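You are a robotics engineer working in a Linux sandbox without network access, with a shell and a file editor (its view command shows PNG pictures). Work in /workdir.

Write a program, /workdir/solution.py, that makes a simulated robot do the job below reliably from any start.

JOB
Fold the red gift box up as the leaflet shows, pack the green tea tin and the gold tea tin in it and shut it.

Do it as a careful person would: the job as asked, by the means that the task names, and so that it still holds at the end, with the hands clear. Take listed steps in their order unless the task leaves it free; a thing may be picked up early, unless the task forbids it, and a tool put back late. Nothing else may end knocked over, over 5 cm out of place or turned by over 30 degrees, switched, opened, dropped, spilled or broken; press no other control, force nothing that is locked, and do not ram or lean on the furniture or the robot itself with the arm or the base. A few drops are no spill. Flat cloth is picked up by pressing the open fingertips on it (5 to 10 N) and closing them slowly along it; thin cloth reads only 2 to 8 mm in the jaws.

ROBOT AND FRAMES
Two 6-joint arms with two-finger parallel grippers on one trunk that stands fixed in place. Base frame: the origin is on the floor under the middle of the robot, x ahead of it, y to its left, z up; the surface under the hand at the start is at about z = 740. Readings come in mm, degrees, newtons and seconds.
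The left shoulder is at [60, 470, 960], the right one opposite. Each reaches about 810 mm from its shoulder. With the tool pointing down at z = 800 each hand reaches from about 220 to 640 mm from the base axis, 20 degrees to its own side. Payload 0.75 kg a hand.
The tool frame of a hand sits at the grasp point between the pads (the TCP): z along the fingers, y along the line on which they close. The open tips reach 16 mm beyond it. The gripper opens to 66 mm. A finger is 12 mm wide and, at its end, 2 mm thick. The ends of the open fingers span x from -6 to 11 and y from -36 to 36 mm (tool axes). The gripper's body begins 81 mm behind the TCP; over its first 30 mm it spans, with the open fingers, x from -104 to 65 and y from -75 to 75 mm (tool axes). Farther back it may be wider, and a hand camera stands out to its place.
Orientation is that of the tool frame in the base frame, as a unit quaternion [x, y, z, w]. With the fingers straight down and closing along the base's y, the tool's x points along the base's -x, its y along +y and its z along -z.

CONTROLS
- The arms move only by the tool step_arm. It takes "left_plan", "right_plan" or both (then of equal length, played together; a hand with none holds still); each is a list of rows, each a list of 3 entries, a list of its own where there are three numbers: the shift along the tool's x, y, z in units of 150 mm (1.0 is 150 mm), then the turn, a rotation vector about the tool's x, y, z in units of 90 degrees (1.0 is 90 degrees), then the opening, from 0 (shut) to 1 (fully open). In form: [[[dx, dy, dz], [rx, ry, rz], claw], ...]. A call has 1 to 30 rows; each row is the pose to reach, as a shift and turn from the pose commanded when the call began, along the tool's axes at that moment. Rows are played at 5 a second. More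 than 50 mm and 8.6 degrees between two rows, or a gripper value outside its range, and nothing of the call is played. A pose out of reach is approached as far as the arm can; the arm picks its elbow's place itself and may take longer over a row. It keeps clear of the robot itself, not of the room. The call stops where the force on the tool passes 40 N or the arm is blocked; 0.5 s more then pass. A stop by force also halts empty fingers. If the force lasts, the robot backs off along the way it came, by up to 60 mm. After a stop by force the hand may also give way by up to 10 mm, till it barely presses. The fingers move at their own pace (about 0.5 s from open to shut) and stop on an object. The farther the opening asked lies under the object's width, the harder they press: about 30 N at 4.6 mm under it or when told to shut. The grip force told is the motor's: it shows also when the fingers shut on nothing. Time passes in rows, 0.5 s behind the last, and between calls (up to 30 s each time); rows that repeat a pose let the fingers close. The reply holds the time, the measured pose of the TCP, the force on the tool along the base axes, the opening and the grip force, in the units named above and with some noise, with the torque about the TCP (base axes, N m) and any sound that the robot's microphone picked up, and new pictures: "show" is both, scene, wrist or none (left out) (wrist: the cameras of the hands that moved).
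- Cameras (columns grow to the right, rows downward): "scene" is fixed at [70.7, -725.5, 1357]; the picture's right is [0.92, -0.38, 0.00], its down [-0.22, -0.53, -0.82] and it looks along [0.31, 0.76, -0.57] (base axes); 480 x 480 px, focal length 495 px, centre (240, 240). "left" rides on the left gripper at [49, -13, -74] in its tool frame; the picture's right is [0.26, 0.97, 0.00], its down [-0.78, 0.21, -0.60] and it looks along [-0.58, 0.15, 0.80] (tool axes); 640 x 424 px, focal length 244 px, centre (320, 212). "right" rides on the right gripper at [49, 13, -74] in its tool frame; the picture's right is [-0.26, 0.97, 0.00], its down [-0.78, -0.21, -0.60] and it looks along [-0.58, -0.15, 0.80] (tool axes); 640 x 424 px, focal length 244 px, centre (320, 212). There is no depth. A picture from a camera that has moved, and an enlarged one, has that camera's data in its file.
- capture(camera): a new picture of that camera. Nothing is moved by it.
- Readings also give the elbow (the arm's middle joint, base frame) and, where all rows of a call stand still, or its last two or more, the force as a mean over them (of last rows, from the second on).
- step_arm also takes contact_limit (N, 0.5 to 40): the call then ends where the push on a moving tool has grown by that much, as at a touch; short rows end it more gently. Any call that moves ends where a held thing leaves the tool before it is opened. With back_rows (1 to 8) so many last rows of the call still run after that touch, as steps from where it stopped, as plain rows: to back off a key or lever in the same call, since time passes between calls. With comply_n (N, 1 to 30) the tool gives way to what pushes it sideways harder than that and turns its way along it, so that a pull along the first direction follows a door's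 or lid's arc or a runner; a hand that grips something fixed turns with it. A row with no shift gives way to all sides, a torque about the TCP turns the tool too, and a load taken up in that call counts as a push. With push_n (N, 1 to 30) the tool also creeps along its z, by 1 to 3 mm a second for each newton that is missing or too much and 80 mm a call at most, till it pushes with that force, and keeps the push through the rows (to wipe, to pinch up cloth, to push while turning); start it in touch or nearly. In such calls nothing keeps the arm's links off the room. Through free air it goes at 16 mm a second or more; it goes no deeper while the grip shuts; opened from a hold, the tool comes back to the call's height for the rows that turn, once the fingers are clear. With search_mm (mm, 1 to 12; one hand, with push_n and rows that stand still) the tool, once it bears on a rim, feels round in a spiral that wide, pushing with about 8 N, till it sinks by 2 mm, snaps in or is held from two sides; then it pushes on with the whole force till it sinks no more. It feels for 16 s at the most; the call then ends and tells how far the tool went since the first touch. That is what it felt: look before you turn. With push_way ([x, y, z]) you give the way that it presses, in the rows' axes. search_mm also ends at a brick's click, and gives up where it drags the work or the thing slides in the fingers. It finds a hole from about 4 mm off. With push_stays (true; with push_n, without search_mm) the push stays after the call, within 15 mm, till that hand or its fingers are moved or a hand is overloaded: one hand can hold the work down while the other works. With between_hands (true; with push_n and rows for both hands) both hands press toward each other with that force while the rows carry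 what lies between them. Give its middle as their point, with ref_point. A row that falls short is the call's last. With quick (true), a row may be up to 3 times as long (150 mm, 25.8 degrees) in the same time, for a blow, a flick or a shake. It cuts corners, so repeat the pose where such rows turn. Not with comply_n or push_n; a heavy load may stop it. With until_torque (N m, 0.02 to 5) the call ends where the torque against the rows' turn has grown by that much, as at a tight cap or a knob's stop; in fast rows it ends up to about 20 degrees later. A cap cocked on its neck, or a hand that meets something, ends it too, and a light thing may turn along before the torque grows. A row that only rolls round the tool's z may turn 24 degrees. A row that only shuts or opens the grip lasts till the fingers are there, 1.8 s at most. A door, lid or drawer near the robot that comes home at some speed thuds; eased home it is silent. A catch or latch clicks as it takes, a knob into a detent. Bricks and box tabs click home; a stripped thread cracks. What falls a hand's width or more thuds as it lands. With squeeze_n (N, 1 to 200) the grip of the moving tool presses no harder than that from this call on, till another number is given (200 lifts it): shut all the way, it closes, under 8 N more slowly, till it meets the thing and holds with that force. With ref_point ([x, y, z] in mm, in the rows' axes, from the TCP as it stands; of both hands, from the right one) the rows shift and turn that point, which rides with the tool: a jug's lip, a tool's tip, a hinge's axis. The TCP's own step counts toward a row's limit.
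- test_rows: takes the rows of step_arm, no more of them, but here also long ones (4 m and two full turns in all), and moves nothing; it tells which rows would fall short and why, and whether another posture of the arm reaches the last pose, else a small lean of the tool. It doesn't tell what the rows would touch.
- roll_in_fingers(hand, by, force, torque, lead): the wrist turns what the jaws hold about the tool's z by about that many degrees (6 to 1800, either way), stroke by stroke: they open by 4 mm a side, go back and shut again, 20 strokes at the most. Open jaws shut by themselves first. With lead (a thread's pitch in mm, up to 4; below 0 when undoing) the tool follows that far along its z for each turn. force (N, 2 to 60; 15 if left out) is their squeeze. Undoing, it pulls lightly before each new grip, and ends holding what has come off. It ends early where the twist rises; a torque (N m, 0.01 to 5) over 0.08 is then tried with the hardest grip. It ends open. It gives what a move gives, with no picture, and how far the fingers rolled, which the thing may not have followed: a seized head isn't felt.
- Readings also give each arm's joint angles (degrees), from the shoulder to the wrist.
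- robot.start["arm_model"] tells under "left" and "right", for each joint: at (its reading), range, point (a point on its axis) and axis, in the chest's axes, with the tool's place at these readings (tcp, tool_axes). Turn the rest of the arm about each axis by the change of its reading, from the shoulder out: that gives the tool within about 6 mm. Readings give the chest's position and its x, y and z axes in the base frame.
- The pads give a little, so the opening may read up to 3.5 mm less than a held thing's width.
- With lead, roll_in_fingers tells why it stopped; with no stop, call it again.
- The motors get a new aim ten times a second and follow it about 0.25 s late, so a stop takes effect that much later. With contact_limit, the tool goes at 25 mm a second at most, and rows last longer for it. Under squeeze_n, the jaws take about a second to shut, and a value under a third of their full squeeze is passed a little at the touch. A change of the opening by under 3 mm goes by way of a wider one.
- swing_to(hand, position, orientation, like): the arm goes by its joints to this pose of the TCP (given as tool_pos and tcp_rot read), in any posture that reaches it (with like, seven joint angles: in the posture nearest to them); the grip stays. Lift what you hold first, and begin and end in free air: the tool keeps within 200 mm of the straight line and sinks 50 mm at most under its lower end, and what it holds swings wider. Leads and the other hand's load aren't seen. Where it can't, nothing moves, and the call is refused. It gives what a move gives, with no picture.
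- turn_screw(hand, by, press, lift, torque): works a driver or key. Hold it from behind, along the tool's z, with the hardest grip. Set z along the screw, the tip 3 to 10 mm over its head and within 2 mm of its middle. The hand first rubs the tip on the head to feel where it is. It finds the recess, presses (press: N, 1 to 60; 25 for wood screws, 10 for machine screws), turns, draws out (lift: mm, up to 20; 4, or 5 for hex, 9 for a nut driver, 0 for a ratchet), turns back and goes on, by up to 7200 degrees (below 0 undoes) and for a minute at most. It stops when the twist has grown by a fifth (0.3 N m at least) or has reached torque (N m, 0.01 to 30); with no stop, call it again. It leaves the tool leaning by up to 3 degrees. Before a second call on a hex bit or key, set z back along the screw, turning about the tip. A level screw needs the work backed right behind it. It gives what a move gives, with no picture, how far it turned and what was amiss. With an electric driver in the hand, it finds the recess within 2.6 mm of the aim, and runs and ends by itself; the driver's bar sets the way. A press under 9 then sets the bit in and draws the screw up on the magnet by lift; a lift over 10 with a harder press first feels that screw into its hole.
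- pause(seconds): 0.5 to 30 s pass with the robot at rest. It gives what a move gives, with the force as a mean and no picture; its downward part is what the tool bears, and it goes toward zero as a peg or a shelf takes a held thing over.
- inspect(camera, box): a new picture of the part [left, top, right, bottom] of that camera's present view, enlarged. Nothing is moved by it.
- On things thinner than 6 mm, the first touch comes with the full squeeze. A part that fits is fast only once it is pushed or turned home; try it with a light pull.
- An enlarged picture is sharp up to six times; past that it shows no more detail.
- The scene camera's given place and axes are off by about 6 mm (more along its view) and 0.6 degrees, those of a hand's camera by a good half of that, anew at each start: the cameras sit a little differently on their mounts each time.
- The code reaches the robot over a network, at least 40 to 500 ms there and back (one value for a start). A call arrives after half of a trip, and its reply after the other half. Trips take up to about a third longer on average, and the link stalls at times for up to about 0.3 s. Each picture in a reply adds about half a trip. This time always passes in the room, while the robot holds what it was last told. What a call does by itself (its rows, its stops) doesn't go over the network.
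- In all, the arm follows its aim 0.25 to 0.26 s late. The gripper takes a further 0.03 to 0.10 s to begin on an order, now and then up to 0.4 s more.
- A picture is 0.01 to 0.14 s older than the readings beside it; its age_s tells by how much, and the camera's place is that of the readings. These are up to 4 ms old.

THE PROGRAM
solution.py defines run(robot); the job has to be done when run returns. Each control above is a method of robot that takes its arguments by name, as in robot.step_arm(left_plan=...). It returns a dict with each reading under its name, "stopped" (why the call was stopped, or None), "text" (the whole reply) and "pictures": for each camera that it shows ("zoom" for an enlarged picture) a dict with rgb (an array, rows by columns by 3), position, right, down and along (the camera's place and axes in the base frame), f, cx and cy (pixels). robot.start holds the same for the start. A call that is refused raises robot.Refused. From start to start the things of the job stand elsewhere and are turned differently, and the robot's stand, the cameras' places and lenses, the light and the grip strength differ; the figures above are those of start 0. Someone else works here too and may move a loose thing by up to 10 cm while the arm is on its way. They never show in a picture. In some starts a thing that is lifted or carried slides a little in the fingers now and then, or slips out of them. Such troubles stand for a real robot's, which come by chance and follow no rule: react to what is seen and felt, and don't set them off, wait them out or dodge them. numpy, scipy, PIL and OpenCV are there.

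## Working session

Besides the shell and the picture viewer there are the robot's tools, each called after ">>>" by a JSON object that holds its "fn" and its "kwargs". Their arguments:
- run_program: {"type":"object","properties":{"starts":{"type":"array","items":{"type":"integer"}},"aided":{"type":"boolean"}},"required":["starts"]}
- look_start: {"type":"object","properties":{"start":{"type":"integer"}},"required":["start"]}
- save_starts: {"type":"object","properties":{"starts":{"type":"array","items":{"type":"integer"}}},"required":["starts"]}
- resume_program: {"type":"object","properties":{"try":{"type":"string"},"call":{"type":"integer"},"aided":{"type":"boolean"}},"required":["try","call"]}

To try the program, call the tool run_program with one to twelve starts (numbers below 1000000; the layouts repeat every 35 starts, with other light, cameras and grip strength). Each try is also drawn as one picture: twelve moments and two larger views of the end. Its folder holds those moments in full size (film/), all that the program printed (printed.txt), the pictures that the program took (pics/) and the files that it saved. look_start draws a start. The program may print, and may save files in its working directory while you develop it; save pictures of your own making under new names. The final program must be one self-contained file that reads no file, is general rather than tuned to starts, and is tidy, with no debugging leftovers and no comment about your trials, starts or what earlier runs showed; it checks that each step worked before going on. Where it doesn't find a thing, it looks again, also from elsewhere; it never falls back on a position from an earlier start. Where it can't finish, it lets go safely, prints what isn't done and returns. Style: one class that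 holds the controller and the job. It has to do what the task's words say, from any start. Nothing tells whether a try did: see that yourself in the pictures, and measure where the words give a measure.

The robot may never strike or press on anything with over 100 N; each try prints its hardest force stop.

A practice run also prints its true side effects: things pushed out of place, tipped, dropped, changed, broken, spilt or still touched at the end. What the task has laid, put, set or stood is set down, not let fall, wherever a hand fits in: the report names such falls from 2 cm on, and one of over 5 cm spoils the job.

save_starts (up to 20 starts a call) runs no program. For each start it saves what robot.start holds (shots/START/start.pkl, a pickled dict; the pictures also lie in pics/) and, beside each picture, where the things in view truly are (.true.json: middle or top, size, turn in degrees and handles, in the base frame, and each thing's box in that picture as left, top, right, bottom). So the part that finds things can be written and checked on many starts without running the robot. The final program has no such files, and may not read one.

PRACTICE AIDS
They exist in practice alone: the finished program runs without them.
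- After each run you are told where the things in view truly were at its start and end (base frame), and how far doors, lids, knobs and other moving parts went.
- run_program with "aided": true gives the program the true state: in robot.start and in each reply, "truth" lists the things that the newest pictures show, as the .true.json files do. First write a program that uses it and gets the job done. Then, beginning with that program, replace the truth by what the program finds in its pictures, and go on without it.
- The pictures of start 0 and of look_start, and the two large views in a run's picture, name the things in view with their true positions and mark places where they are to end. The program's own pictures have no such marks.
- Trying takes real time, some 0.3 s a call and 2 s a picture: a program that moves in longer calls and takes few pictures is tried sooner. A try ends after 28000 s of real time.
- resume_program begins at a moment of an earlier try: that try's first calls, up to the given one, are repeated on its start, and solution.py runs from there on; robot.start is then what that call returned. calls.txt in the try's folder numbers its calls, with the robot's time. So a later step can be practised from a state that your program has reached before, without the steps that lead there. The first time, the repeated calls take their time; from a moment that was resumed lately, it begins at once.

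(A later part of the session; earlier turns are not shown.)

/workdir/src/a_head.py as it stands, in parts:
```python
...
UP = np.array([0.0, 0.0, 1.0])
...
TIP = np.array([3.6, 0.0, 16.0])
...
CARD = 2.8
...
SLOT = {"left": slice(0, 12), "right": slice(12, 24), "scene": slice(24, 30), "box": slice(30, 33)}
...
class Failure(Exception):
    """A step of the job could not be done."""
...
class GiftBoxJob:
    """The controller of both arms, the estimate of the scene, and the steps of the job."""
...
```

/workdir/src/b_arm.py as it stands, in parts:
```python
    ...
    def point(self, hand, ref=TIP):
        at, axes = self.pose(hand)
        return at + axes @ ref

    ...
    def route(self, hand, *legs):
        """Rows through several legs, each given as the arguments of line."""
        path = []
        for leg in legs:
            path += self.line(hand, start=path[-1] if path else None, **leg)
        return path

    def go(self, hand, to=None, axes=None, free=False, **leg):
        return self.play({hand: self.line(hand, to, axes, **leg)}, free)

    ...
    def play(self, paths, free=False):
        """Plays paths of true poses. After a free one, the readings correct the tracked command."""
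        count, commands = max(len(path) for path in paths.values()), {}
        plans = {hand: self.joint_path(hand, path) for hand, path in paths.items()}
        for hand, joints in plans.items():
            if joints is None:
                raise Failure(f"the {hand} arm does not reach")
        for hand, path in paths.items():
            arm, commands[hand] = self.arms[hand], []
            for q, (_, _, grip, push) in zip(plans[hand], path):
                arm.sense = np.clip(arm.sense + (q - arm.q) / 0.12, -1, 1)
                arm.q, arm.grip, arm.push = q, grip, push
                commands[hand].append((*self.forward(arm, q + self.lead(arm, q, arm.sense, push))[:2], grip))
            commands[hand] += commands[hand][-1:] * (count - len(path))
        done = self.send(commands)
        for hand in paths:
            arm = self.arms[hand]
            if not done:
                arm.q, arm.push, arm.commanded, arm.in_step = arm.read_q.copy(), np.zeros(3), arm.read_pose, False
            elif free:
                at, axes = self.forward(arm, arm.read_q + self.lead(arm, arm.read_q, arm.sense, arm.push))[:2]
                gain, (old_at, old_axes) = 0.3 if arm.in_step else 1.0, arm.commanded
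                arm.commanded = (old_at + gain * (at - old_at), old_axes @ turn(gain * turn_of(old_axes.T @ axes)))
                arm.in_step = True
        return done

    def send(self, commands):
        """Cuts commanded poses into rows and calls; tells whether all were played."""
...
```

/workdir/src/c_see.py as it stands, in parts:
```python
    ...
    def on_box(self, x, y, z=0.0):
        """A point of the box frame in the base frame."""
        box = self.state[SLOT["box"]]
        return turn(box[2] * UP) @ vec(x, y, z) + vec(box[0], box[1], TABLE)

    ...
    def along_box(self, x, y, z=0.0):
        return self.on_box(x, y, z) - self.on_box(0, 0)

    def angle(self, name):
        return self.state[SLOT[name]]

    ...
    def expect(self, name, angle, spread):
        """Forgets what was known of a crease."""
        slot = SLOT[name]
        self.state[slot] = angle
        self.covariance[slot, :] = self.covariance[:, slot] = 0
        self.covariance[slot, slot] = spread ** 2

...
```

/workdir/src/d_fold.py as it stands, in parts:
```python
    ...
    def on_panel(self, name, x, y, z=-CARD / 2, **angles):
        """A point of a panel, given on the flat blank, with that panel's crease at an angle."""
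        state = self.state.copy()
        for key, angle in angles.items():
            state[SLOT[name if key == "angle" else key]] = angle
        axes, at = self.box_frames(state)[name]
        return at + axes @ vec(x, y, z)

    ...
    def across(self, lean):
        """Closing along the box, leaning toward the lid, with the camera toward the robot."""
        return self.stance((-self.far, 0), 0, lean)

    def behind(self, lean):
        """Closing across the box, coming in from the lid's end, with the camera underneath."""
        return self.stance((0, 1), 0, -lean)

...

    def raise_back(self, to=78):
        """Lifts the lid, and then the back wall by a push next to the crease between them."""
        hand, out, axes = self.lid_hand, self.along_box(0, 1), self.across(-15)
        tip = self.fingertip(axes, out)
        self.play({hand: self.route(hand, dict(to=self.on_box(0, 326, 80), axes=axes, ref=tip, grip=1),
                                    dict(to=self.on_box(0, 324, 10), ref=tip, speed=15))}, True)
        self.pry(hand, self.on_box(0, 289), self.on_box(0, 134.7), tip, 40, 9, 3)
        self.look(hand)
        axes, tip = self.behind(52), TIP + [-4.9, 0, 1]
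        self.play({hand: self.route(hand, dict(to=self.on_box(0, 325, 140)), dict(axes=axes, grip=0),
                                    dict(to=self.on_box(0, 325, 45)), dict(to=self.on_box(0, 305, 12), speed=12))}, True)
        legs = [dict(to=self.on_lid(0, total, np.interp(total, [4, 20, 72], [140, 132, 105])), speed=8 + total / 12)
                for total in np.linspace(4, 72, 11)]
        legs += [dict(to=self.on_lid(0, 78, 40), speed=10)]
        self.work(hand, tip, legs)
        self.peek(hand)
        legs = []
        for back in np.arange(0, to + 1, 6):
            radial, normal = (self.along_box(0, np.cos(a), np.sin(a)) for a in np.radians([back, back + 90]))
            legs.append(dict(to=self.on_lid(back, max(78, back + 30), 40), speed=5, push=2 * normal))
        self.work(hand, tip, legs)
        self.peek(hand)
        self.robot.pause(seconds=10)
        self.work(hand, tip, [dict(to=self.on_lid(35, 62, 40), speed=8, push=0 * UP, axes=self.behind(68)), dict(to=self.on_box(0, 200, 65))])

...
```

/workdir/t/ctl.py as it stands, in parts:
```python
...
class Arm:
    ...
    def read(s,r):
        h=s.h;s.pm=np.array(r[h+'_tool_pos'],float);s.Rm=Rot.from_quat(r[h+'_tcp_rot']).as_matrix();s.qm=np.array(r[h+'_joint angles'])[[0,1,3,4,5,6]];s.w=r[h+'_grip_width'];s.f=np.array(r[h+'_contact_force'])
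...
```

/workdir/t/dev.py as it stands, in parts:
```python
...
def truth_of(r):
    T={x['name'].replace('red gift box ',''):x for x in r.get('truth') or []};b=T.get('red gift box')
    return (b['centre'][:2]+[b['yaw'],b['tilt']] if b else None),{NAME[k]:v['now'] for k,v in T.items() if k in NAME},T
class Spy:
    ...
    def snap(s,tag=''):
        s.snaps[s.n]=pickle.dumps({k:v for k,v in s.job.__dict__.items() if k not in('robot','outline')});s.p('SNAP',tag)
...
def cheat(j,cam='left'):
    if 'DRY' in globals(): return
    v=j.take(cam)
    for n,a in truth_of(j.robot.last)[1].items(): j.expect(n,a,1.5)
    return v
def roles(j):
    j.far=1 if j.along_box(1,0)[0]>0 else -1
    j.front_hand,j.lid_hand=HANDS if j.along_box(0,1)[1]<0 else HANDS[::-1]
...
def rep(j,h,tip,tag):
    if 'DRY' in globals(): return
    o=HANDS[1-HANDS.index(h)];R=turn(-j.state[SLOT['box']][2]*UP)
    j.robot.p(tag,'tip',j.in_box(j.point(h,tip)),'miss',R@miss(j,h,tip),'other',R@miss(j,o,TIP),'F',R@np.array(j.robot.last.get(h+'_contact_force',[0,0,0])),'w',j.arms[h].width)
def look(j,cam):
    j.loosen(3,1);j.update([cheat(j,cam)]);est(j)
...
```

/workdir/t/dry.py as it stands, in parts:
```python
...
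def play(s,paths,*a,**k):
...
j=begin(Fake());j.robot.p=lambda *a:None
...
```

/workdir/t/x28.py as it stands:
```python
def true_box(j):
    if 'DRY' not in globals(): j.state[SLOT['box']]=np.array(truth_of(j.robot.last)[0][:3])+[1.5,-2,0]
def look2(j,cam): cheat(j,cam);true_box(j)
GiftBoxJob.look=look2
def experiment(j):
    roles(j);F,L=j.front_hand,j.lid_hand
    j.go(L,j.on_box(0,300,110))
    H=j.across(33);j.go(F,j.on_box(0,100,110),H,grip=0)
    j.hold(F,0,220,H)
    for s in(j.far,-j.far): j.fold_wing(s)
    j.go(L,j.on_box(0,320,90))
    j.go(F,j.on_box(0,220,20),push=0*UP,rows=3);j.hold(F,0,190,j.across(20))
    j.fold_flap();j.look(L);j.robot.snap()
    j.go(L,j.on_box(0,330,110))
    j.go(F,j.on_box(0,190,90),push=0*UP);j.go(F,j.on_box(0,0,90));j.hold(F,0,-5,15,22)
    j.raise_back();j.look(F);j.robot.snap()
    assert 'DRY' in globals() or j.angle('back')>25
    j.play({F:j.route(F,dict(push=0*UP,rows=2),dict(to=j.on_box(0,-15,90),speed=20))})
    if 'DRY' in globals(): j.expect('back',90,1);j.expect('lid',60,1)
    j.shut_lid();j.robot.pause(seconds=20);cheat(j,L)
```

```bash
cd /workdir && cat t/x17.py t/x19.py t/x20.py t/build.py t/lib.py t/w.py t/o.sh; cat t/dry.py; python3 t/build.py x28 038 104
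```

```text
def rows_of(j,keys,step=5.):
    """keys: front, top, inner, radius, lean, width, push_y, push_z"""
    def row(k,w):
        A=j.stance((-j.far,0),0,k[4]);tip=j.fingertip(A,j.along_box(0,1),w)
        P=j.on_panel('inner',0,-141.4-k[3],front=k[0],top=k[1],inner=k[2]);P[2]=max(P[2],TABLE+3)
        return P,(P-A@tip,A,w/66,j.along_box(0,k[6],k[7])),tip
    keys=np.array(keys,float);out=[];w=j.arms[j.front_hand].grip*66
    for a,b in zip(keys,keys[1:]):
        n=int(max(norm(row(a,0)[0]-row(b,0)[0])/step,abs(a[4]-b[4])/4,abs(a[5]-b[5])/12))+1
        for t in np.arange(1,n+1)/n:
            k=a+(b-a)*t
            if abs(k[5]-w)>3.2: w=k[5]
            out.append(row(k,w)[1])
    return out,row(k,w)[2]
def both(j,h,path):
    o=HANDS[1-HANDS.index(h)];pose,arm=j.aim(o),j.arms[o]
    j.play({h:path,o:[(*pose,arm.grip,vec(*-push[:2],arm.push[2])) for *_,push in path]})
def roll(j,stages):
    F=j.front_hand
    A=j.stance((-j.far,0),0,36);tip=j.fingertip(A)
    j.play({F:j.route(F,dict(to=j.on_box(0,-208,50),axes=A,ref=tip,grip=0),dict(to=j.on_box(0,-203,10),ref=tip,speed=12))},True)
    j.play({F:j.route(F,dict(to=j.on_box(0,-200,3),ref=tip,speed=4),dict(to=j.on_box(0,-186,3),ref=tip,speed=5))});rep(j,F,tip,'under')
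    K=[(0,3,4,44,36,0,0,0),(6,9,16,44,36,0,1,1),(25,13,24,42,42,0,1,1),(45,15,25,38,42,0,1,1),(62,15,22,35,42,0,1,1),(80,15,20,35,42,0,1,0),(80,15,20,35,42,60,1,0),
       (82,32,30,35,42,56,0,-3),(84,44,35,35,42,51,0,-5),(85,52,44,35,38,49,0,-6),(86,64,60,35,25,41,0,-8),(88,78,74,35,10,26,0,-7),(90,90,90,35,0,6,0,-5)]
    for a,b in stages:
        path,tip=rows_of(j,K[a:b+1]);both(j,F,path);rep(j,F,tip,'roll');cheat(j,F)
        if b==6:j.robot.snap()
    j.play({F:j.route(F,dict(grip=.5,rows=3,push=0*UP),dict(to=j.on_box(0,-78,100)))});cheat(j,F)
def experiment(j):
    roles(j);F,L=j.front_hand,j.lid_hand;j.hold(L,0,-36,40)
    for s in(j.far,-j.far):
        j.fold_side(s)
        if 'DRY' in globals(): j.expect('side'+'+-'[s<0],90,1)
        j.look(F);assert j.angle('side'+'+-'[s<0])>80
    j.go(L,j.on_box(0,-30,20),push=0*UP,rows=3);j.hold(L,0,20,30);j.robot.snap()
    for s in(j.far,-j.far): j.fold_ear(F,s,-1)
    off(j,L);j.go(L,j.on_box(0,60,90));j.look(L);j.hold(F,0,10,22)
    for s in(j.far,-j.far): j.fold_ear(L,s,1)
    off(j,F);j.go(F,j.on_box(0,-70,90));j.hold(L,0,34,22,20);j.look(F);j.robot.snap()
    for s in(j.far,-j.far): j.right_side(F,s)
    A=j.stance((-j.far,0),0,6);o=j.along_box(0,-1);tip=j.fingertip(A,o)
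    j.play({F:j.route(F,dict(to=j.on_box(0,-198,80),axes=A,ref=tip,grip=1),dict(to=j.on_box(0,-198,25),ref=tip))},True)
    j.look(F)
    j.pry(F,j.on_box(0,-193.3),j.on_box(0,-138),tip,55,8,0);cheat(j,F);j.robot.snap()
    roll(j,((0,6),(6,9),(9,10),(10,11),(11,12)))
def rows_of(j,keys,step=5.):
    """keys: front, top, inner, radius, lean, gap (<-50: shut), push_y, push_z"""
    def spot(k):
        P=j.on_panel('inner',0,-141.4-k[3],front=k[0],top=k[1],inner=k[2]);P[2]=max(P[2],TABLE+3);return P
    def width(k): return k[5]
    def row(k,w):
        A=j.stance((-j.far,0),0,k[4]);tip=j.fingertip(A,j.along_box(0,1),w)
        return (spot(k)-A@tip,A,w/66,j.along_box(0,k[6],k[7])),tip
    keys=np.array(keys,float);out=[];w=j.arms[j.front_hand].grip*66
    for a,b in zip(keys,keys[1:]):
        n=int(max(norm(spot(a)-spot(b))/step,abs(a[4]-b[4])/4,abs(width(a)-width(b))/10))+1
        for t in np.arange(1,n+1)/n:
            k=a+(b-a)*t
            if abs(width(k)-w)>3.1: w=width(k)
            out.append(row(k,w)[0])
    return out,row(k,w)[1]
def both(j,h,path):
    o=HANDS[1-HANDS.index(h)];pose,arm=j.aim(o),j.arms[o]
    j.play({h:path,o:[(*pose,arm.grip,vec(*-push[:2],arm.push[2])) for *_,push in path]})
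def roll(j,stages):
    F=j.front_hand
    A=j.stance((-j.far,0),0,36);tip=j.fingertip(A)
    j.play({F:j.route(F,dict(to=j.on_box(0,-208,50),axes=A,ref=tip,grip=0),dict(to=j.on_box(0,-203,10),ref=tip,speed=12))},True)
    j.play({F:j.route(F,dict(to=j.on_box(0,-200,3),ref=tip,speed=4),dict(to=j.on_box(0,-186,3),ref=tip,speed=5))});rep(j,F,tip,'under')
    K=[(0,3,4,44,36,0,0,0),(6,9,14,44,36,0,1,1),(25,12,14,39,42,0,1,1),(45,12,12,37,45,54,1,1),(60,12,10,37,45,54,1,1),(75,12,10,37,45,54,1,1),(90,14,10,37,45,54,1,0),
       (90,33,22,38,45,57,1,-2),(90,60,30,36,36,56,1,-3),(90,75,45,35,20,43,1,-3),(90,80,68,34,0,31,1,-2)]
    for a,b in stages:
        path,tip=rows_of(j,K[a:b+1]);both(j,F,path);rep(j,F,tip,'roll');cheat(j,F)
        if b==6:j.robot.snap()
    j.robot.snap()
def experiment(j):
    roles(j);F,L=j.front_hand,j.lid_hand
    j.go(L,j.on_box(0,34,15),push=0*UP,rows=3);j.hold(L,0,44,30,22)
    roll(j,((0,8),(8,9),(9,10)))
    st=lambda a:j.stance((-j.far,0),0,a)
    j.play({F:j.route(F,dict(to=j.on_box(0,-72,24),axes=st(-5),rows=2,push=-2*UP))});rep(j,F,TIP,'pre')
    j.play({F:j.route(F,dict(grip=0,rows=5))});rep(j,F,TIP,'shut');cheat(j,F);j.robot.snap()
    for k in range(3):
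        j.play({F:j.route(F,dict(to=j.on_box(0,-76,24),axes=st(12),rows=5))});rep(j,F,TIP,'rock');cheat(j,F)
        j.play({F:j.route(F,dict(axes=st(-5),rows=5))});rep(j,F,TIP,'back')
        if j.arms[F].width<10.5: break
    cheat(j,F)
    j.play({F:j.route(F,dict(grip=.5,rows=3,push=0*UP),dict(to=j.on_box(0,-78,100)))});cheat(j,F)
def both(j,h,path):
    o=HANDS[1-HANDS.index(h)];pose,arm=j.aim(o),j.arms[o]
    j.play({h:path,o:[(*pose,arm.grip,vec(*-push[:2],arm.push[2])) for *_,push in path]})
def experiment(j):
    roles(j);F,L=j.front_hand,j.lid_hand
    st=lambda a:j.stance((-j.far,0),0,a)
    A=st(0)
    j.play({F:j.route(F,dict(to=j.on_box(0,-77,70),axes=A,grip=0,rows=4))},True)
    j.play({F:j.route(F,dict(to=j.on_box(0,-77,57),speed=4),dict(push=-14*UP,rows=4),dict(rows=4))});rep(j,F,TIP,'press')
    j.robot.p(j.robot.last['text'][-900:]);j.robot.p([k for k in j.robot.last]);cheat(j,F)
    j.play({F:j.route(F,dict(push=0*UP,rows=2),dict(to=j.on_box(0,-78,80),grip=.5))});cheat(j,F);j.robot.snap()
    off(j,L);j.go(L,j.on_box(0,150,110))
    j.play({F:j.route(F,dict(to=j.on_box(0,-78,28),speed=12),dict(grip=0,rows=5))});rep(j,F,TIP,'pinch');cheat(j,F)
    d=vec(400,135,0)-j.on_box(0,0,-740)
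    j.go(F,j.on_box(0,-78,29)+d,speed=15);j.state[SLOT['box']][:2]+=d[:2]
    j.play({F:j.route(F,dict(grip=.5,rows=4),dict(to=j.on_box(0,-78,100)))});j.look(F);j.look(L);j.robot.snap()
# build.py EXPERIMENT [RUN CALL]
import sys,glob,pickle,base64,zlib
src=''.join(open(f).read() for f in sorted(glob.glob('src/[a-y]_*.py')))
res=None
if len(sys.argv)>2:
    snaps=pickle.load(open(glob.glob(f'runs/{sys.argv[2]}*/log.pkl')[0],'rb'))[2];n=int(sys.argv[3]) if len(sys.argv)>3 else max(snaps)
    res=(n,base64.b64encode(zlib.compress(snaps[n])).decode());print('resume',glob.glob(f'runs/{sys.argv[2]}*')[0],n)
open('solution.py','w').write(src+open('t/dev.py').read()+f'RESUME={res!r}\n'+open(f't/{sys.argv[1]}.py').read())
import glob,sys,json
for f in sorted(glob.glob('src/[a-y]_*.py')): pass
exec(''.join(open(f).read() for f in sorted(glob.glob('src/[a-y]_*.py')))+open('t/dev.py').read())
sys.path.insert(0,'t');from mont import mont
def offline(s):
    st=pickle.load(open(f'shots/{s}/start.pkl','rb')) if isinstance(s,int) else s
    return GiftBoxJob(SimpleNamespace(start=st,p=print))
def overlay(j,view,state=None):
    im=np.ascontiguousarray(view.picture['rgb']).copy();cam=j.camera(view,state);P,d=project(cam,j.outline_points(j.box_frames(state))[0])
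    for p in P[d>10][::2]:
        if abs(p).max()<2000: cv2.circle(im,(int(round(p[0])),int(round(p[1]))),0,(0,255,255),-1)
    return im
def load(run):
    start,log,snaps=pickle.load(open(glob.glob(f'runs/{run}*/log.pkl')[0],'rb'));return start,log,snaps
def job_at(snaps,n):
    j=GiftBoxJob.__new__(GiftBoxJob);j.__dict__.update(pickle.loads(snaps[n]));j.outline=j.outline_samples();j.robot=SimpleNamespace(p=print);return j
# w.py RUN COLS WIDTH [12l 13s | l | all]
import sys,pickle,glob,cv2;sys.path.insert(0,'t');from mont import mont
L=pickle.load(open(glob.glob(f'runs/{sys.argv[1]}*/log.pkl')[0],'rb'))[1];ims=[]
for n,c,p,*_ in L:
    if {f'{n}{c[0]}',str(n),'all',c[0]}&set(sys.argv[4:]):
        im=p['rgb'].copy();cv2.putText(im,f'{n}{c[0]}',(3,22),0,.8,(0,255,255),2);ims.append(im)
mont(ims,int(sys.argv[2]),w=int(sys.argv[3]) or None)
d=$(ls -d runs/* | tail -1); echo $d; cat $d/out.txt | tail -${1:-60}; date +%H:%M
# dry.py : runs solution.py without the simulator (perfect tracking, no pictures)
import sys
src=open('solution.py').read();exec(src)
class Fake:
    Refused=Exception;start=None
    def __getattr__(s,n): return lambda **k:{'text':'','stopped':None}
def send(s,commands):
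    for h in commands: s.arms[h].read_q=s.arms[h].q.copy();s.arms[h].width=66*s.arms[h].grip;s.arms[h].read_pose=s.forward(s.arms[h],s.arms[h].q)[:2]
    ROWS.append(len(next(iter(commands.values()))));return True
SEEN={};ROWS=[];exec(open('t/hand.py').read());play0=GiftBoxJob.play
def play(s,paths,*a,**k):
    import inspect
    worst={};q5=99;el=999
    for n in range(max(map(len,paths.values()))):
        Ps=[]
        for h in HANDS:
            r=paths[h][min(n,len(paths[h])-1)] if h in paths else (*s.aim(h),s.arms[h].grip)
            c,P=clearance(s,h,*r[:3]);Ps.append(P)
            for key,d in c.items(): worst[(h[0],)+key]=min(worst.get((h[0],)+key,99),d)
        from scipy.spatial import cKDTree
        worst['hands',]=min(worst.get(('hands',),99),cKDTree(Ps[0]).query(Ps[1])[0].min()-8)
    for h in paths:
        Q=s.joint_path(h,paths[h])
        if Q: q5=min(q5,np.abs(np.array(Q)[:,4]).min());el=min(el,np.array(Q)[:,2].min())
    bad={' '.join(k):round(d) for k,d in worst.items() if d<(3 if k[-1]=='finger' else 6)}
    bad={k:v for k,v in bad.items() if SEEN.get(k)!=v};SEEN.update(bad)
    if bad or q5<15 or el<35 or '-v' in sys.argv: print([f'{f.function}:{f.lineno}' for f in inspect.stack()[1:4] if f.function not in('<module>','work','go')],f'q5={q5:.0f} el={el:.0f}',bad)
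    return play0(s,paths,*a,**k)
GiftBoxJob.play=play
GiftBoxJob.send=send;GiftBoxJob.take=lambda s,n:SimpleNamespace(name=n,matches=999,slack=0);GiftBoxJob.update=lambda s,*a,**k:999;GiftBoxJob.note=lambda s,r:None
DRY=True
j=begin(Fake());j.robot.p=lambda *a:None
try: experiment(j);print('dry ok',len(ROWS),'calls',sum(ROWS)/5+len(ROWS),'s')
except Exception:
    import traceback;t=traceback.extract_tb(sys.exc_info()[2]);L=src.split('\n');print('DRY FAIL',sys.exc_info()[1]);[print('  ',f.name,L[f.lineno-1].strip()[:150]) for f in t[1:]];sys.exit(1)
resume runs/038_start4 104
```

>>> {"fn": "resume_program", "kwargs": {"try": "038_start4", "call": 104, "aided": true}}

```text
start 4: the program ran to its end; ended at 410 s after 57 calls; force stops 1, the hardest at 40 N; side effects: gift box back is still touched; picture: runs/049_start4/film.png
truly, at the start (base frame, mm): red gift box middle [423.0, 35.0, 741.0], turned 180.0 degrees; green tea tin middle [471.0, 379.0, 750.0], turned 92.0 degrees; red gift box inside top [423.0, 33.0, 743.0], turned 180.0 degrees; gold tea tin middle [509.0, -359.0, 750.0], turned -59.0 degrees; red gift box right back ear middle [310.0, -73.0, 741.0], turned to 0.0 degrees (shut 90.0, open 0.0); red gift box wall top middle [423.0, 173.0, 741.0], turned to -0.0 degrees (shut 90.0, open 0.0); red gift box inner wall middle [424.0, 202.0, 741.0], turned to -0.0 degrees (shut 90.0, open 0.0); red gift box right lid wing middle [320.0, -180.0, 741.0], turned to 0.0 degrees (shut 90.0, open 0.0); red gift box front wall middle [423.0, 143.0, 741.0], turned to -0.0 degrees (shut 90.0, open 0.0); red gift box right front ear middle [310.0, 142.0, 741.0], turned to -0.0 degrees (shut 90.0, open 0.0); red gift box back wall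 middle [423.0, -74.0, 741.0], turned to -0.0 degrees (shut 90.0, open 0.0); red gift box lid middle [423.0, -177.0, 741.0], turned to 0.0 degrees (shut 90.0, open 0.0); red gift box right side middle [310.0, 35.0, 741.0], turned to -0.0 degrees (shut 90.0, open 0.0); red gift box left front ear middle [536.0, 142.0, 741.0], turned to -0.0 degrees (shut 90.0, open 0.0); red gift box lid flap middle [422.0, -275.0, 741.0], turned to 0.0 degrees (shut 90.0, open 0.0); red gift box left lid wing middle [525.0, -180.0, 741.0], turned to 0.0 degrees (shut 90.0, open 0.0)
truly, at the end (base frame, mm): red gift box middle [402.0, 273.0, 741.0], turned 179.0 degrees; green tea tin middle [470.0, 391.0, 750.0], turned 91.0 degrees; red gift box inside top [402.0, 271.0, 743.0], turned 179.0 degrees; gold tea tin middle [509.0, -359.0, 750.0], turned -59.0 degrees; red gift box back wall middle [400.0, 165.0, 741.0], turned to -0.0 degrees (shut 90.0, open 0.0); red gift box lid flap middle [397.0, -7.0, 819.0], turned to 60.0 degrees (shut 90.0, open 0.0); red gift box right back ear middle [344.0, 197.0, 767.0], turned to 92.5 degrees (shut 90.0, open 0.0); red gift box left back ear middle [457.0, 193.0, 767.0], turned to 89.2 degrees (shut 90.0, open 0.0); red gift box lid middle [398.0, 67.0, 770.0], turned to 21.5 degrees (shut 90.0, open 0.0); red gift box right lid wing middle [320.0, 73.0, 790.0], turned to 99.2 degrees (shut 90.0, open 0.0); red gift box left lid wing middle [477.0, 70.0, 790.0], turned to 99.1 degrees (shut 90.0, open 0.0); red gift box right side middle [317.0, 275.0, 768.0], turned to 91.3 degrees (shut 90.0, open 0.0); red gift box left side middle [488.0, 271.0, 768.0], turned to 91.3 degrees (shut 90.0, open 0.0); red gift box wall top middle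 [404.0, 351.0, 795.0], turned to 82.8 degrees (shut 90.0, open 0.0); red gift box front wall middle [404.0, 355.0, 768.0], turned to 89.5 degrees (shut 90.0, open 0.0); gift box leaflet middle [779.0, 54.0, 873.0], turned -86.0 degrees
truly, parts that move: red gift box right back ear turns from 90 (shut) to 0 (open) degrees: 0 at the start, 0 to 94 on the way, 92.5 at the end; red gift box wall top turns from 90 (shut) to 0 (open) degrees: -0 at the start, -0 to 82.8 on the way, 82.8 at the end; red gift box inner wall turns from 90 (shut) to 0 (open) degrees: -0 at the start, -0 to 96.4 on the way, 96.3 at the end; red gift box right lid wing turns from 90 (shut) to 0 (open) degrees: 0 at the start, 0 to 172 on the way, 99.2 at the end; red gift box front wall turns from 90 (shut) to 0 (open) degrees: -0 at the start, -0 to 89.5 on the way, 89.5 at the end; red gift box right front ear turns from 90 (shut) to 0 (open) degrees: -0 at the start, -0 to -0 on the way, -0 at the end; red gift box back wall turns from 90 (shut) to 0 (open) degrees: -0 at the start, -0.3 to 6.3 on the way, -0 at the end; red gift box lid turns from 90 (shut) to 0 (open) degrees: 0 at the start, -0.1 to 49.5 on the way, 21.5 at the end
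```

```bash
cd /workdir && sh t/o.sh 60
```

```text
runs/049_start4
[110]    T [397.0, 135.0, 180.0, 0] s+=91 s-=91 be+=94 be-=91 front=90 top=83 inner=96
[112]    T [397.0, 135.0, 180.0, 0] s+=91 s-=91 be+=94 be-=90 front=90 top=83 inner=96 w-=16
[118]    T [397.0, 135.0, 180.0, 0] s+=91 s-=91 be+=94 be-=90 front=90 top=83 inner=96 w-=172
[121]    T [397.0, 135.0, 180.0, 0] s+=91 s-=91 be+=94 be-=90 front=90 top=83 inner=96 w-=99
[123]    T [398.0, 135.0, 180.0, 0] s+=91 s-=91 be+=94 be-=90 front=90 top=83 inner=96 w+=11 w-=99
[129]    T [398.0, 135.0, 180.0, 0] s+=91 s-=91 be+=94 be-=90 front=90 top=83 inner=96 w+=172 w-=99
[136]    T [397.0, 137.0, 180.0, 0] s+=91 s-=91 be+=94 be-=90 front=90 top=83 inner=96 w+=99 w-=99
[138]    T [397.0, 136.0, 180.0, 0] s+=91 s-=91 be+=94 be-=90 front=90 top=83 inner=96 w+=99 w-=99 flap=11
[141]    T [397.0, 136.0, 180.0, 0] s+=91 s-=91 be+=94 be-=90 front=90 top=83 inner=96 w+=99 w-=99 flap=121
[143]    T [397.0, 136.0, 180.0, 0] s+=91 s-=91 be+=94 be-=90 front=90 top=83 inner=96 w+=99 w-=99 flap=60
[143] SNAP 
[152]    T [395.0, 141.0, 179.0, 0] s+=91 s-=91 fe-=90 be+=94 be-=90 front=90 top=83 inner=96 lid=3 w-=99 flap=60
[154]   > stops so far: 1, the hardest at 40 N
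[154]   > stopped in row 11 (left hand): the force on the tool passed its limit at 40 N (the readings are from after the stop); the commanded pose is now the measured one
[155]    T [396.0, 149.0, -178.0, 0] s+=91 s-=91 be+=94 be-=90 front=90 top=83 inner=96 back=5 lid=13 w+=99 w-=99 flap=61
[156]   > stops so far: 1, the hardest at 40 N
[157]   > stops so far: 1, the hardest at 40 N
[158]    T [402.0, 275.0, 179.0, 0] s+=91 s-=91 be+=92 be-=89 front=90 top=83 inner=96 lid=49 w+=99 w-=99 flap=60
[160]   > stops so far: 1, the hardest at 40 N
[161]    T [402.0, 273.0, 179.0, 0] s+=91 s-=91 be+=92 be-=89 front=90 top=83 lid=22 w+=99 w-=99 flap=60
[161] SNAP 
[161] Traceback (most recent call last):
  File "solution.py", line 838, in run
    try: experiment(j)
         ~~~~~~~~~~^^^
  File "solution.py", line 899, in experiment
    assert 'DRY' in globals() or j.angle('back')>25
           ^^^^^^^^^^^^^^^^^^^^^^^^^^^^^^^^^^^^^^^^
AssertionError

[161] SNAP end
20:00
```

View /workdir/runs/049_start4/film.png

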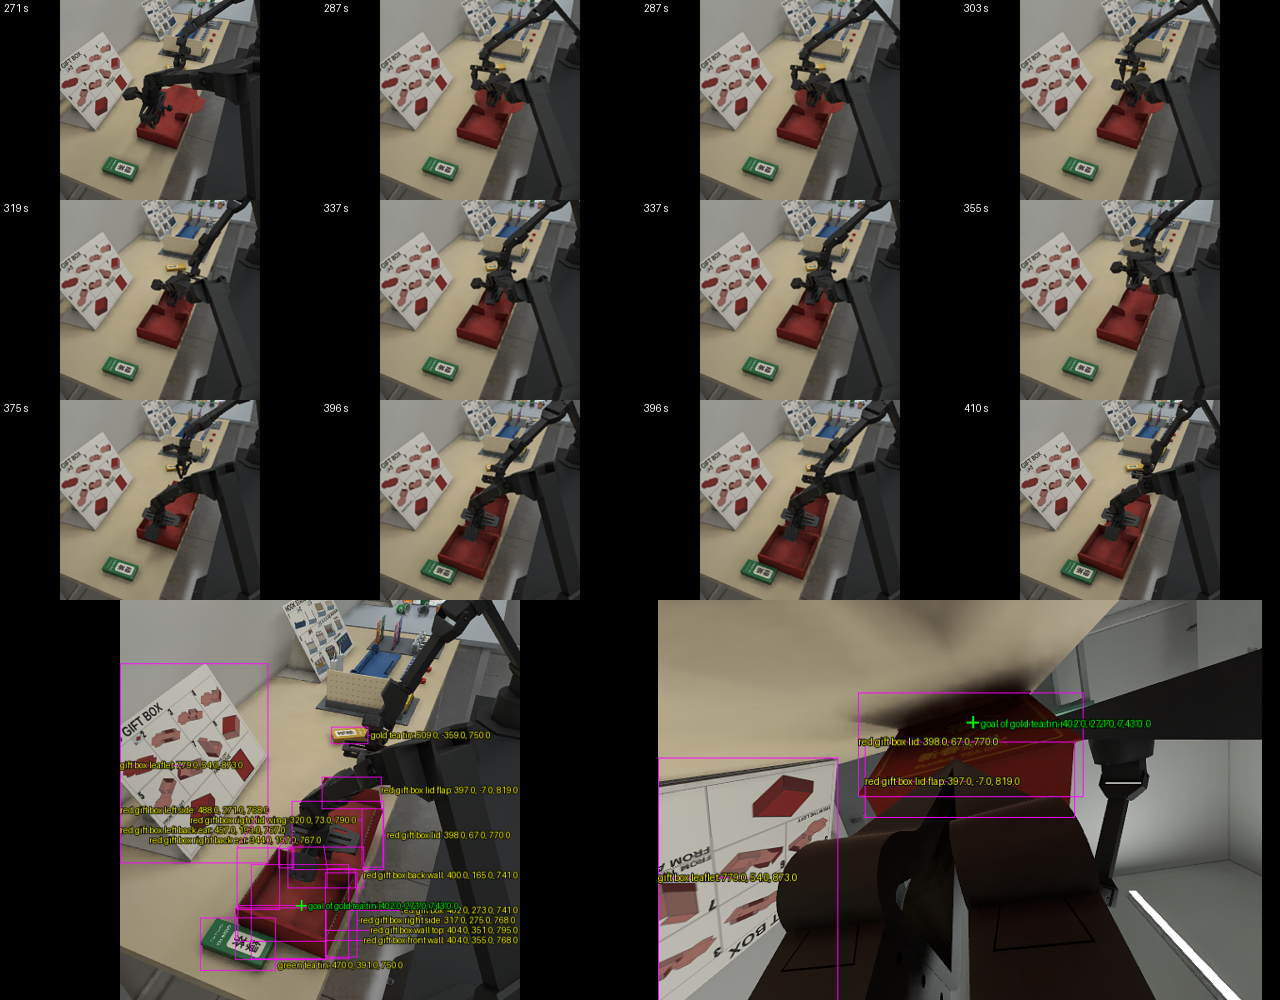

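```bash
cd /workdir && python3 - <<'E'
import re
s=open('src/d_fold.py').read()
a=s.index("    def raise_back(self");b=s.index("        axes, tip = self.behind(52)")
s=s[:a]+'''    def lift_lid(self, to=55):
        """Takes the lid by its flap and creases it, so that it stays clear of the table."""
        hand, flap = self.lid_hand, self.angle("flap")

        def grip_at(lid, flap, along=22):
            return dict(to=self.on_panel("flap", 0, 287.7 + along, 0, lid=lid, flap=flap), axes=self.across(lid + flap - 90))

        self.play({hand: self.route(hand, dict(grip_at(0, flap, 75), grip=0.45), dict(grip_at(0, flap), speed=12))}, True)
        self.play({hand: self.route(hand, dict(grip=0, rows=4),
                                    *[dict(grip_at(part * to, flap - 15 * part), speed=12) for part in np.linspace(0.1, 1, 10)],
                                    dict(rows=10), *[grip_at(lid, flap) for lid in (to - 10, to - 20, to - 30)])})
        self.play({hand: self.route(hand, dict(grip=0.6, rows=4), grip_at(to - 30, flap, 80))})
        self.expect("lid", 22, 8)

    def raise_back(self, to=84):
        """Wedges a finger under the lid and raises the back wall by a push next to the crease between them."""
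        hand = self.lid_hand
'''+s[b:]
s=s.replace("dict(to=self.on_box(0, 325, 45)), dict(to=self.on_box(0, 305, 12), speed=12))}, True)","dict(to=self.on_box(0, 325, 45)), dict(to=self.on_box(0, 300, 22), speed=12))}, True)")
s=s.replace("""np.interp(total, [4, 20, 72], [140, 132, 105])), speed=8 + total / 12)
                for total in np.linspace(4, 72, 11)]""","""np.interp(total, [20, 72], [132, 105])), speed=8 + total / 12)
                for total in np.linspace(10, 72, 10)]""")
open('src/d_fold.py','w').write(s)
s=open('src/b_arm.py').read()
s=s.replace("""                arm.in_step = True
        return done
""","""                arm.in_step = True
        if not done:
            raise Failure("a move was stopped")
""")
open('src/b_arm.py','w').write(s)
s=open('t/x28.py').read()
a=s.index("    j.go(L,j.on_box(0,300,110))");b=s.index("    j.go(F,j.on_box(0,190,90),push")
s=s[:a]+"    j.go(L,j.on_box(0,330,110))\n"+s[b:]
s=s.replace("    j.raise_back()","    j.look(L);j.lift_lid();j.look(L);j.raise_back()")
open('t/x29.py','w').write(s)
E
python3 t/build.py x29 049 143 && python3 t/dry.py
```

```text
resume runs/049_start4 143
['raise_back:753', 'experiment:901'] q5=36 el=96 {'r lid cam': 0, 'r wing+ rail': 0, 'r wing- rail': 0, 'r flap finger': 0, 'r flap cam': 0}
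['raise_back:762', 'experiment:901'] q5=34 el=84 {'r flap rail': 0, 'r flap cam': 1, 'r flap wrist': 4}
['experiment:903'] q5=38 el=99 {'r flap rail': 5}
['shut_lid:766', 'experiment:905'] q5=42 el=106 {'l lid finger': 3, 'l flap finger': 3}
['shut_lid:799', 'experiment:905'] q5=32 el=81 {'l flap finger': 0}
dry ok 25 calls 89.4 s
```

>>> {"fn": "resume_program", "kwargs": {"try": "049_start4", "call": 143, "aided": true}}

```text
start 4: the program ran to its end; ended at 482 s after 45 calls; force stops 0; side effects: none; picture: runs/050_start4/film.png
truly, at the start (base frame, mm): red gift box middle [423.0, 35.0, 741.0], turned 180.0 degrees; green tea tin middle [471.0, 379.0, 750.0], turned 92.0 degrees; red gift box inside top [423.0, 33.0, 743.0], turned 180.0 degrees; gold tea tin middle [509.0, -359.0, 750.0], turned -59.0 degrees; red gift box right back ear middle [310.0, -73.0, 741.0], turned to 0.0 degrees (shut 90.0, open 0.0); red gift box wall top middle [423.0, 173.0, 741.0], turned to -0.0 degrees (shut 90.0, open 0.0); red gift box inner wall middle [424.0, 202.0, 741.0], turned to -0.0 degrees (shut 90.0, open 0.0); red gift box right lid wing middle [320.0, -180.0, 741.0], turned to 0.0 degrees (shut 90.0, open 0.0); red gift box front wall middle [423.0, 143.0, 741.0], turned to -0.0 degrees (shut 90.0, open 0.0); red gift box right front ear middle [310.0, 142.0, 741.0], turned to -0.0 degrees (shut 90.0, open 0.0); red gift box back wall middle [423.0, -74.0, 741.0], turned to -0.0 degrees (shut 90.0, open 0.0); red gift box lid middle [423.0, -177.0, 741.0], turned to 0.0 degrees (shut 90.0, open 0.0); red gift box right side middle [310.0, 35.0, 741.0], turned to -0.0 degrees (shut 90.0, open 0.0); red gift box left front ear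 middle [536.0, 142.0, 741.0], turned to -0.0 degrees (shut 90.0, open 0.0); red gift box lid flap middle [422.0, -275.0, 741.0], turned to 0.0 degrees (shut 90.0, open 0.0); red gift box left lid wing middle [525.0, -180.0, 741.0], turned to 0.0 degrees (shut 90.0, open 0.0)
truly, at the end (base frame, mm): red gift box middle [393.0, 178.0, 741.0], turned 180.0 degrees; green tea tin middle [471.0, 379.0, 750.0], turned 92.0 degrees; red gift box inside top [393.0, 176.0, 743.0], turned 180.0 degrees; gold tea tin middle [509.0, -359.0, 750.0], turned -59.0 degrees; red gift box lid middle [392.0, 52.0, 857.0], turned to 34.5 degrees (shut 90.0, open 0.0); red gift box lid flap middle [392.0, 61.0, 945.0], turned to 65.4 degrees (shut 90.0, open 0.0); red gift box wall top middle [393.0, 257.0, 795.0], turned to 82.8 degrees (shut 90.0, open 0.0); red gift box left lid wing middle [471.0, 71.0, 863.0], turned to 99.1 degrees (shut 90.0, open 0.0); red gift box inner wall middle [393.0, 253.0, 769.0], turned to 96.4 degrees (shut 90.0, open 0.0); red gift box right lid wing middle [314.0, 72.0, 863.0], turned to 99.2 degrees (shut 90.0, open 0.0); red gift box front wall middle [393.0, 260.0, 768.0], turned to 89.5 degrees (shut 90.0, open 0.0); red gift box back wall middle [392.0, 79.0, 761.0], turned to 48.5 degrees (shut 90.0, open 0.0); red gift box right side middle [307.0, 179.0, 768.0], turned to 91.3 degrees (shut 90.0, open 0.0); red gift box left back ear middle [449.0, 100.0, 767.0], turned to 90.5 degrees (shut 90.0, open 0.0); red gift box right back ear middle [336.0, 102.0, 767.0], turned to 93.7 degrees (shut 90.0, open 0.0); gift box leaflet middle [779.0, 54.0, 873.0], turned -86.0 degrees
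truly, parts that move: red gift box right back ear turns from 90 (shut) to 0 (open) degrees: 0 at the start, 0 to 94 on the way, 93.7 at the end; red gift box wall top turns from 90 (shut) to 0 (open) degrees: -0 at the start, -0 to 82.8 on the way, 82.8 at the end; red gift box inner wall turns from 90 (shut) to 0 (open) degrees: -0 at the start, -0 to 96.4 on the way, 96.4 at the end; red gift box right lid wing turns from 90 (shut) to 0 (open) degrees: 0 at the start, 0 to 172 on the way, 99.2 at the end; red gift box front wall turns from 90 (shut) to 0 (open) degrees: -0 at the start, -0 to 89.5 on the way, 89.5 at the end; red gift box right front ear turns from 90 (shut) to 0 (open) degrees: -0 at the start, -0 to -0 on the way, -0 at the end; red gift box back wall turns from 90 (shut) to 0 (open) degrees: -0 at the start, -0.3 to 90.5 on the way, 48.5 at the end; red gift box lid turns from 90 (shut) to 0 (open) degrees: 0 at the start, -0.1 to 65.9 on the way, 34.5 at the end
```

```bash
cd /workdir && sh t/o.sh 60
```

```text
runs/050_start4
[149]    T [395.0, 140.0, 180.0, 0] s+=91 s-=91 fe-=90 be+=94 be-=90 front=90 top=83 inner=96 w-=99 flap=60
[154]    T [396.0, 140.0, 180.0, 0] s+=91 s-=91 be+=94 be-=90 front=90 top=83 inner=96 lid=20 w+=99 w-=99 flap=61
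[157]    T [396.0, 140.0, 180.0, 0] s+=91 s-=91 be+=94 be-=90 front=90 top=83 inner=96 back=13 lid=49 w+=99 w-=99 flap=71
[159]    T [396.0, 141.0, 180.0, 0] s+=91 s-=91 be+=94 be-=90 front=90 top=83 inner=96 back=84 lid=30 w+=99 w-=99 flap=61
[162]    T [396.0, 140.0, 180.0, 0] s+=91 s-=91 fe-=90 be+=94 be-=90 front=90 top=83 inner=96 back=43 lid=25 w+=99 w-=99
[162] SNAP 
[169]    T [397.0, 137.0, -180.0, 0] s+=91 s-=91 be+=94 be-=91 front=90 top=83 inner=96 back=90 lid=60 w+=99 w-=99 flap=59
[171]    T [396.0, 139.0, -180.0, 0] s+=91 s-=91 be+=94 be-=91 front=90 top=83 inner=96 back=90 lid=60 w+=99 w-=99 flap=59
[171] SNAP 
[173]    T [396.0, 137.0, -180.0, 0] s+=91 s-=91 be+=94 be-=91 front=90 top=83 inner=96 back=90 lid=62 w+=99 w-=99 flap=67
[175]    T [395.0, 138.0, -179.0, 0] s+=91 s-=91 be+=94 be-=91 front=90 top=83 inner=96 back=90 lid=62 w+=99 w-=99 flap=68
[177]    T [395.0, 143.0, 180.0, 0] s+=91 s-=91 be+=94 be-=91 front=90 top=83 inner=96 back=90 lid=66 w+=99 w-=99 flap=118
[179]    T [393.0, 176.0, 180.0, 0] s+=91 s-=91 be+=94 be-=90 front=90 top=83 inner=96 back=54 lid=35 w+=99 w-=99 flap=68
[179] SNAP 
[181]    T [393.0, 178.0, 180.0, 0] s+=91 s-=91 be+=94 be-=90 front=90 top=83 inner=96 back=51 lid=34 w+=99 w-=99 flap=65
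[183]    T [393.0, 178.0, 180.0, 0] s+=91 s-=91 be+=94 be-=90 front=90 top=83 inner=96 back=50 lid=34 w+=99 w-=99 flap=65
[186]    T [393.0, 178.0, 180.0, 0] s+=91 s-=91 be+=94 be-=90 front=90 top=83 inner=96 back=48 lid=34 w+=99 w-=99 flap=65
[188]    T [393.0, 178.0, 180.0, 0] s+=91 s-=91 be+=94 be-=90 front=90 top=83 inner=96 back=48 lid=34 w+=99 w-=99 flap=65
[188] SNAP end
20:10
```

```bash
cd /workdir && python3 t/w.py 050 3 520 169l 171l 173l 175l 177l 179l
```

```text
(no output)
```

View /workdir/t/m.png

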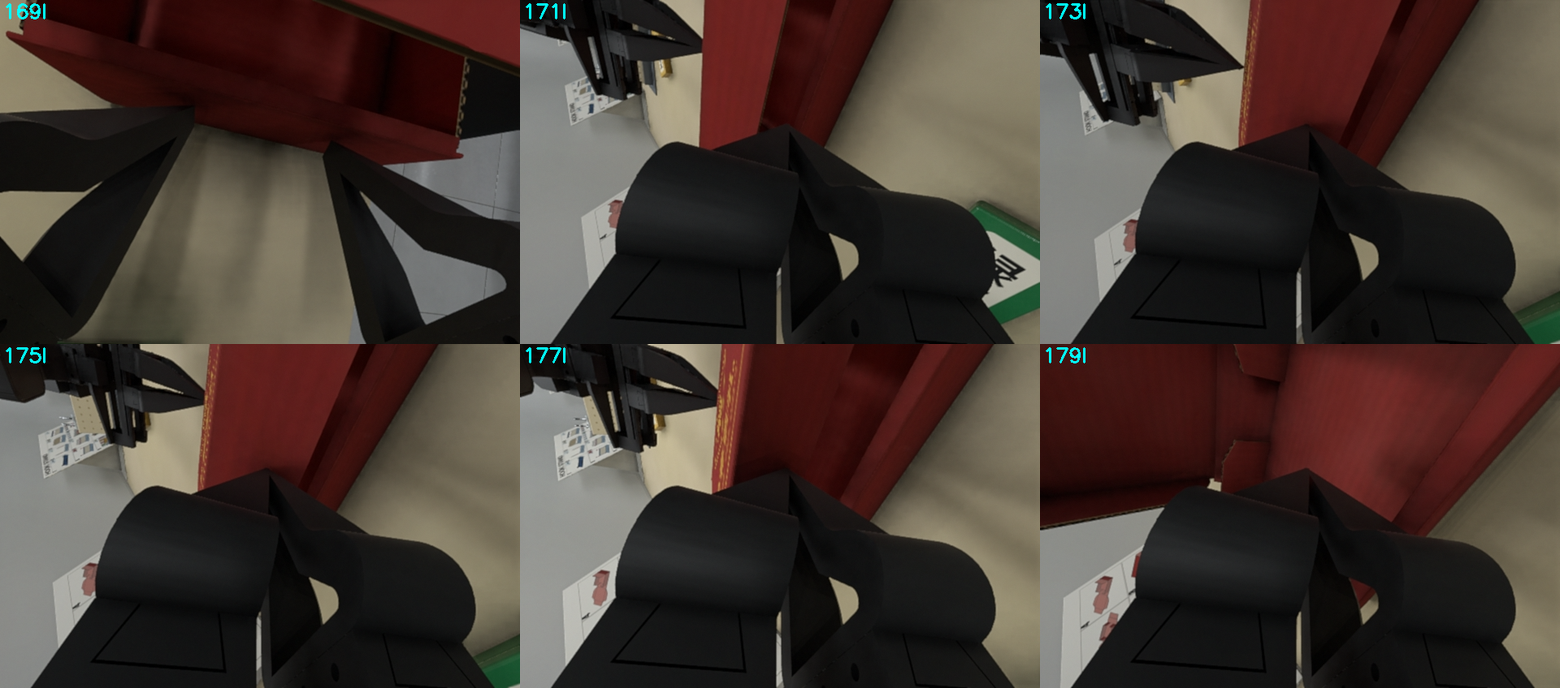

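View /workdir/runs/050_start4/film.png

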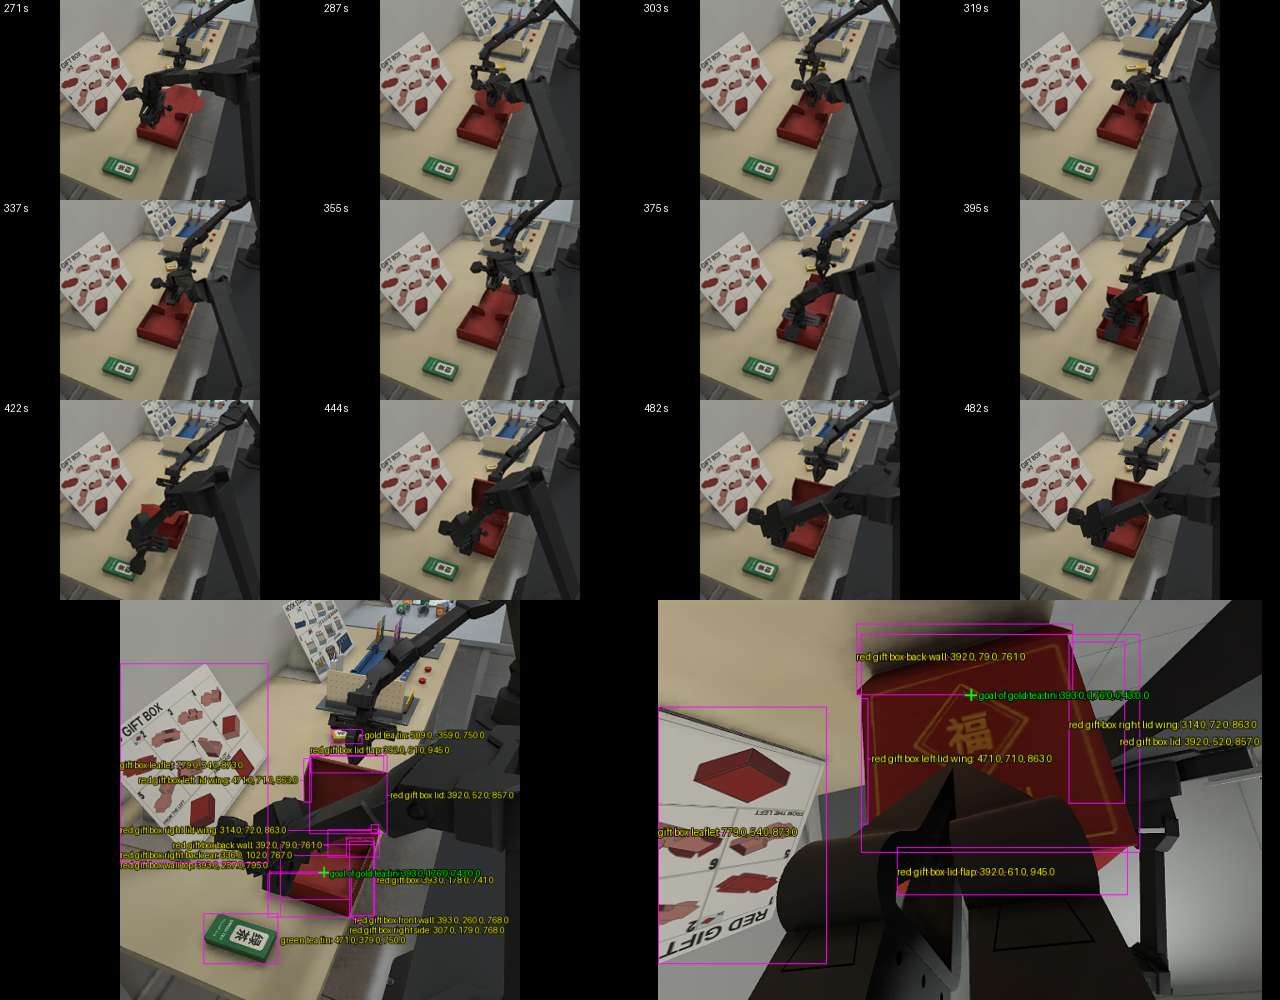

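```bash
cd /workdir && cat > t/x30.py <<'E'
def look2(j,cam): cheat(j,cam);true_box(j)
def true_box(j):
    if 'DRY' not in globals(): j.state[SLOT['box']]=np.array(truth_of(j.robot.last)[0][:3])+[1.5,-2,0]
GiftBoxJob.look=look2
def experiment(j):
    self=j;roles(j);front,rear,tip=j.front_hand,j.lid_hand,TIP+[0,0,1]
    total = self.angle("back") + self.angle("lid")
    def push_flap(total, flap, force=0.0, gap=0.0):
        return dict(to=self.on_panel("flap", 0, 287.7 + 20, -CARD / 2 - 1 - gap, back=90, lid=total - 90, flap=flap),
                    speed=4, push=self.along_box(0, force),ref=tip)
    def do(*legs):
        j.play({front:j.route(front,*legs)});rep(j,front,tip,'f');cheat(j,front)
    do(dict(push_flap(total, 60, gap=12), speed=12), push_flap(total, 62), push_flap(total + 3, 70))
    self.play({rear: self.route(rear, dict(to=self.point(rear) + self.along_box(0, 15, 12), push=0 * UP, speed=10),
                                dict(to=self.on_box(0, 102, 75), speed=15), dict(to=self.on_box(0, 98, 40), speed=15),
                                dict(to=self.on_box(0, 84, 44), ref=TIP + [-4.9, 0, 1], speed=4))})
    cheat(j,rear);j.robot.snap()
    for T,f,F in((153,85,2),(156,100,3),(160,106,3),(163,106,3),(166,106,3),(169,104,3)):
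        do(push_flap(T,f,F))
        if 'DRY' not in globals() and j.angle('back')<70: return
    j.robot.snap()
    do(dict(to=self.on_box(0, -92, 68), push=0 * UP, speed=6), dict(to=self.on_box(0, -92, 110)))
    if 'DRY' not in globals() and j.angle('back')<70: return
    do(dict(to=self.on_box(0, -45, 110)), dict(to=self.on_box(0, -48, 56), speed=5),dict(push=-8 * UP, rows=3))
    self.robot.pause(seconds=12)
    self.play({front: self.route(front, dict(push=0 * UP, rows=3), dict(to=self.on_box(0, -55, 75), speed=5),
                                 dict(to=self.on_box(0, -90, 140))),
               rear: self.route(rear, dict(rows=8), dict(to=self.on_box(0, 100, 50), speed=5), dict(to=self.on_box(0, 140, 140)))})
    cheat(j,front);j.robot.pause(seconds=20);cheat(j,front)
E
python3 t/build.py x30 050 171 && python3 t/dry.py
```

```text
resume runs/050_start4 171
['do:904', 'experiment:911'] q5=50 el=119 {'l flap finger': 1}
['do:904', 'experiment:916'] q5=48 el=117 {'l flap finger': 0}
dry ok 11 calls 26.0 s
```

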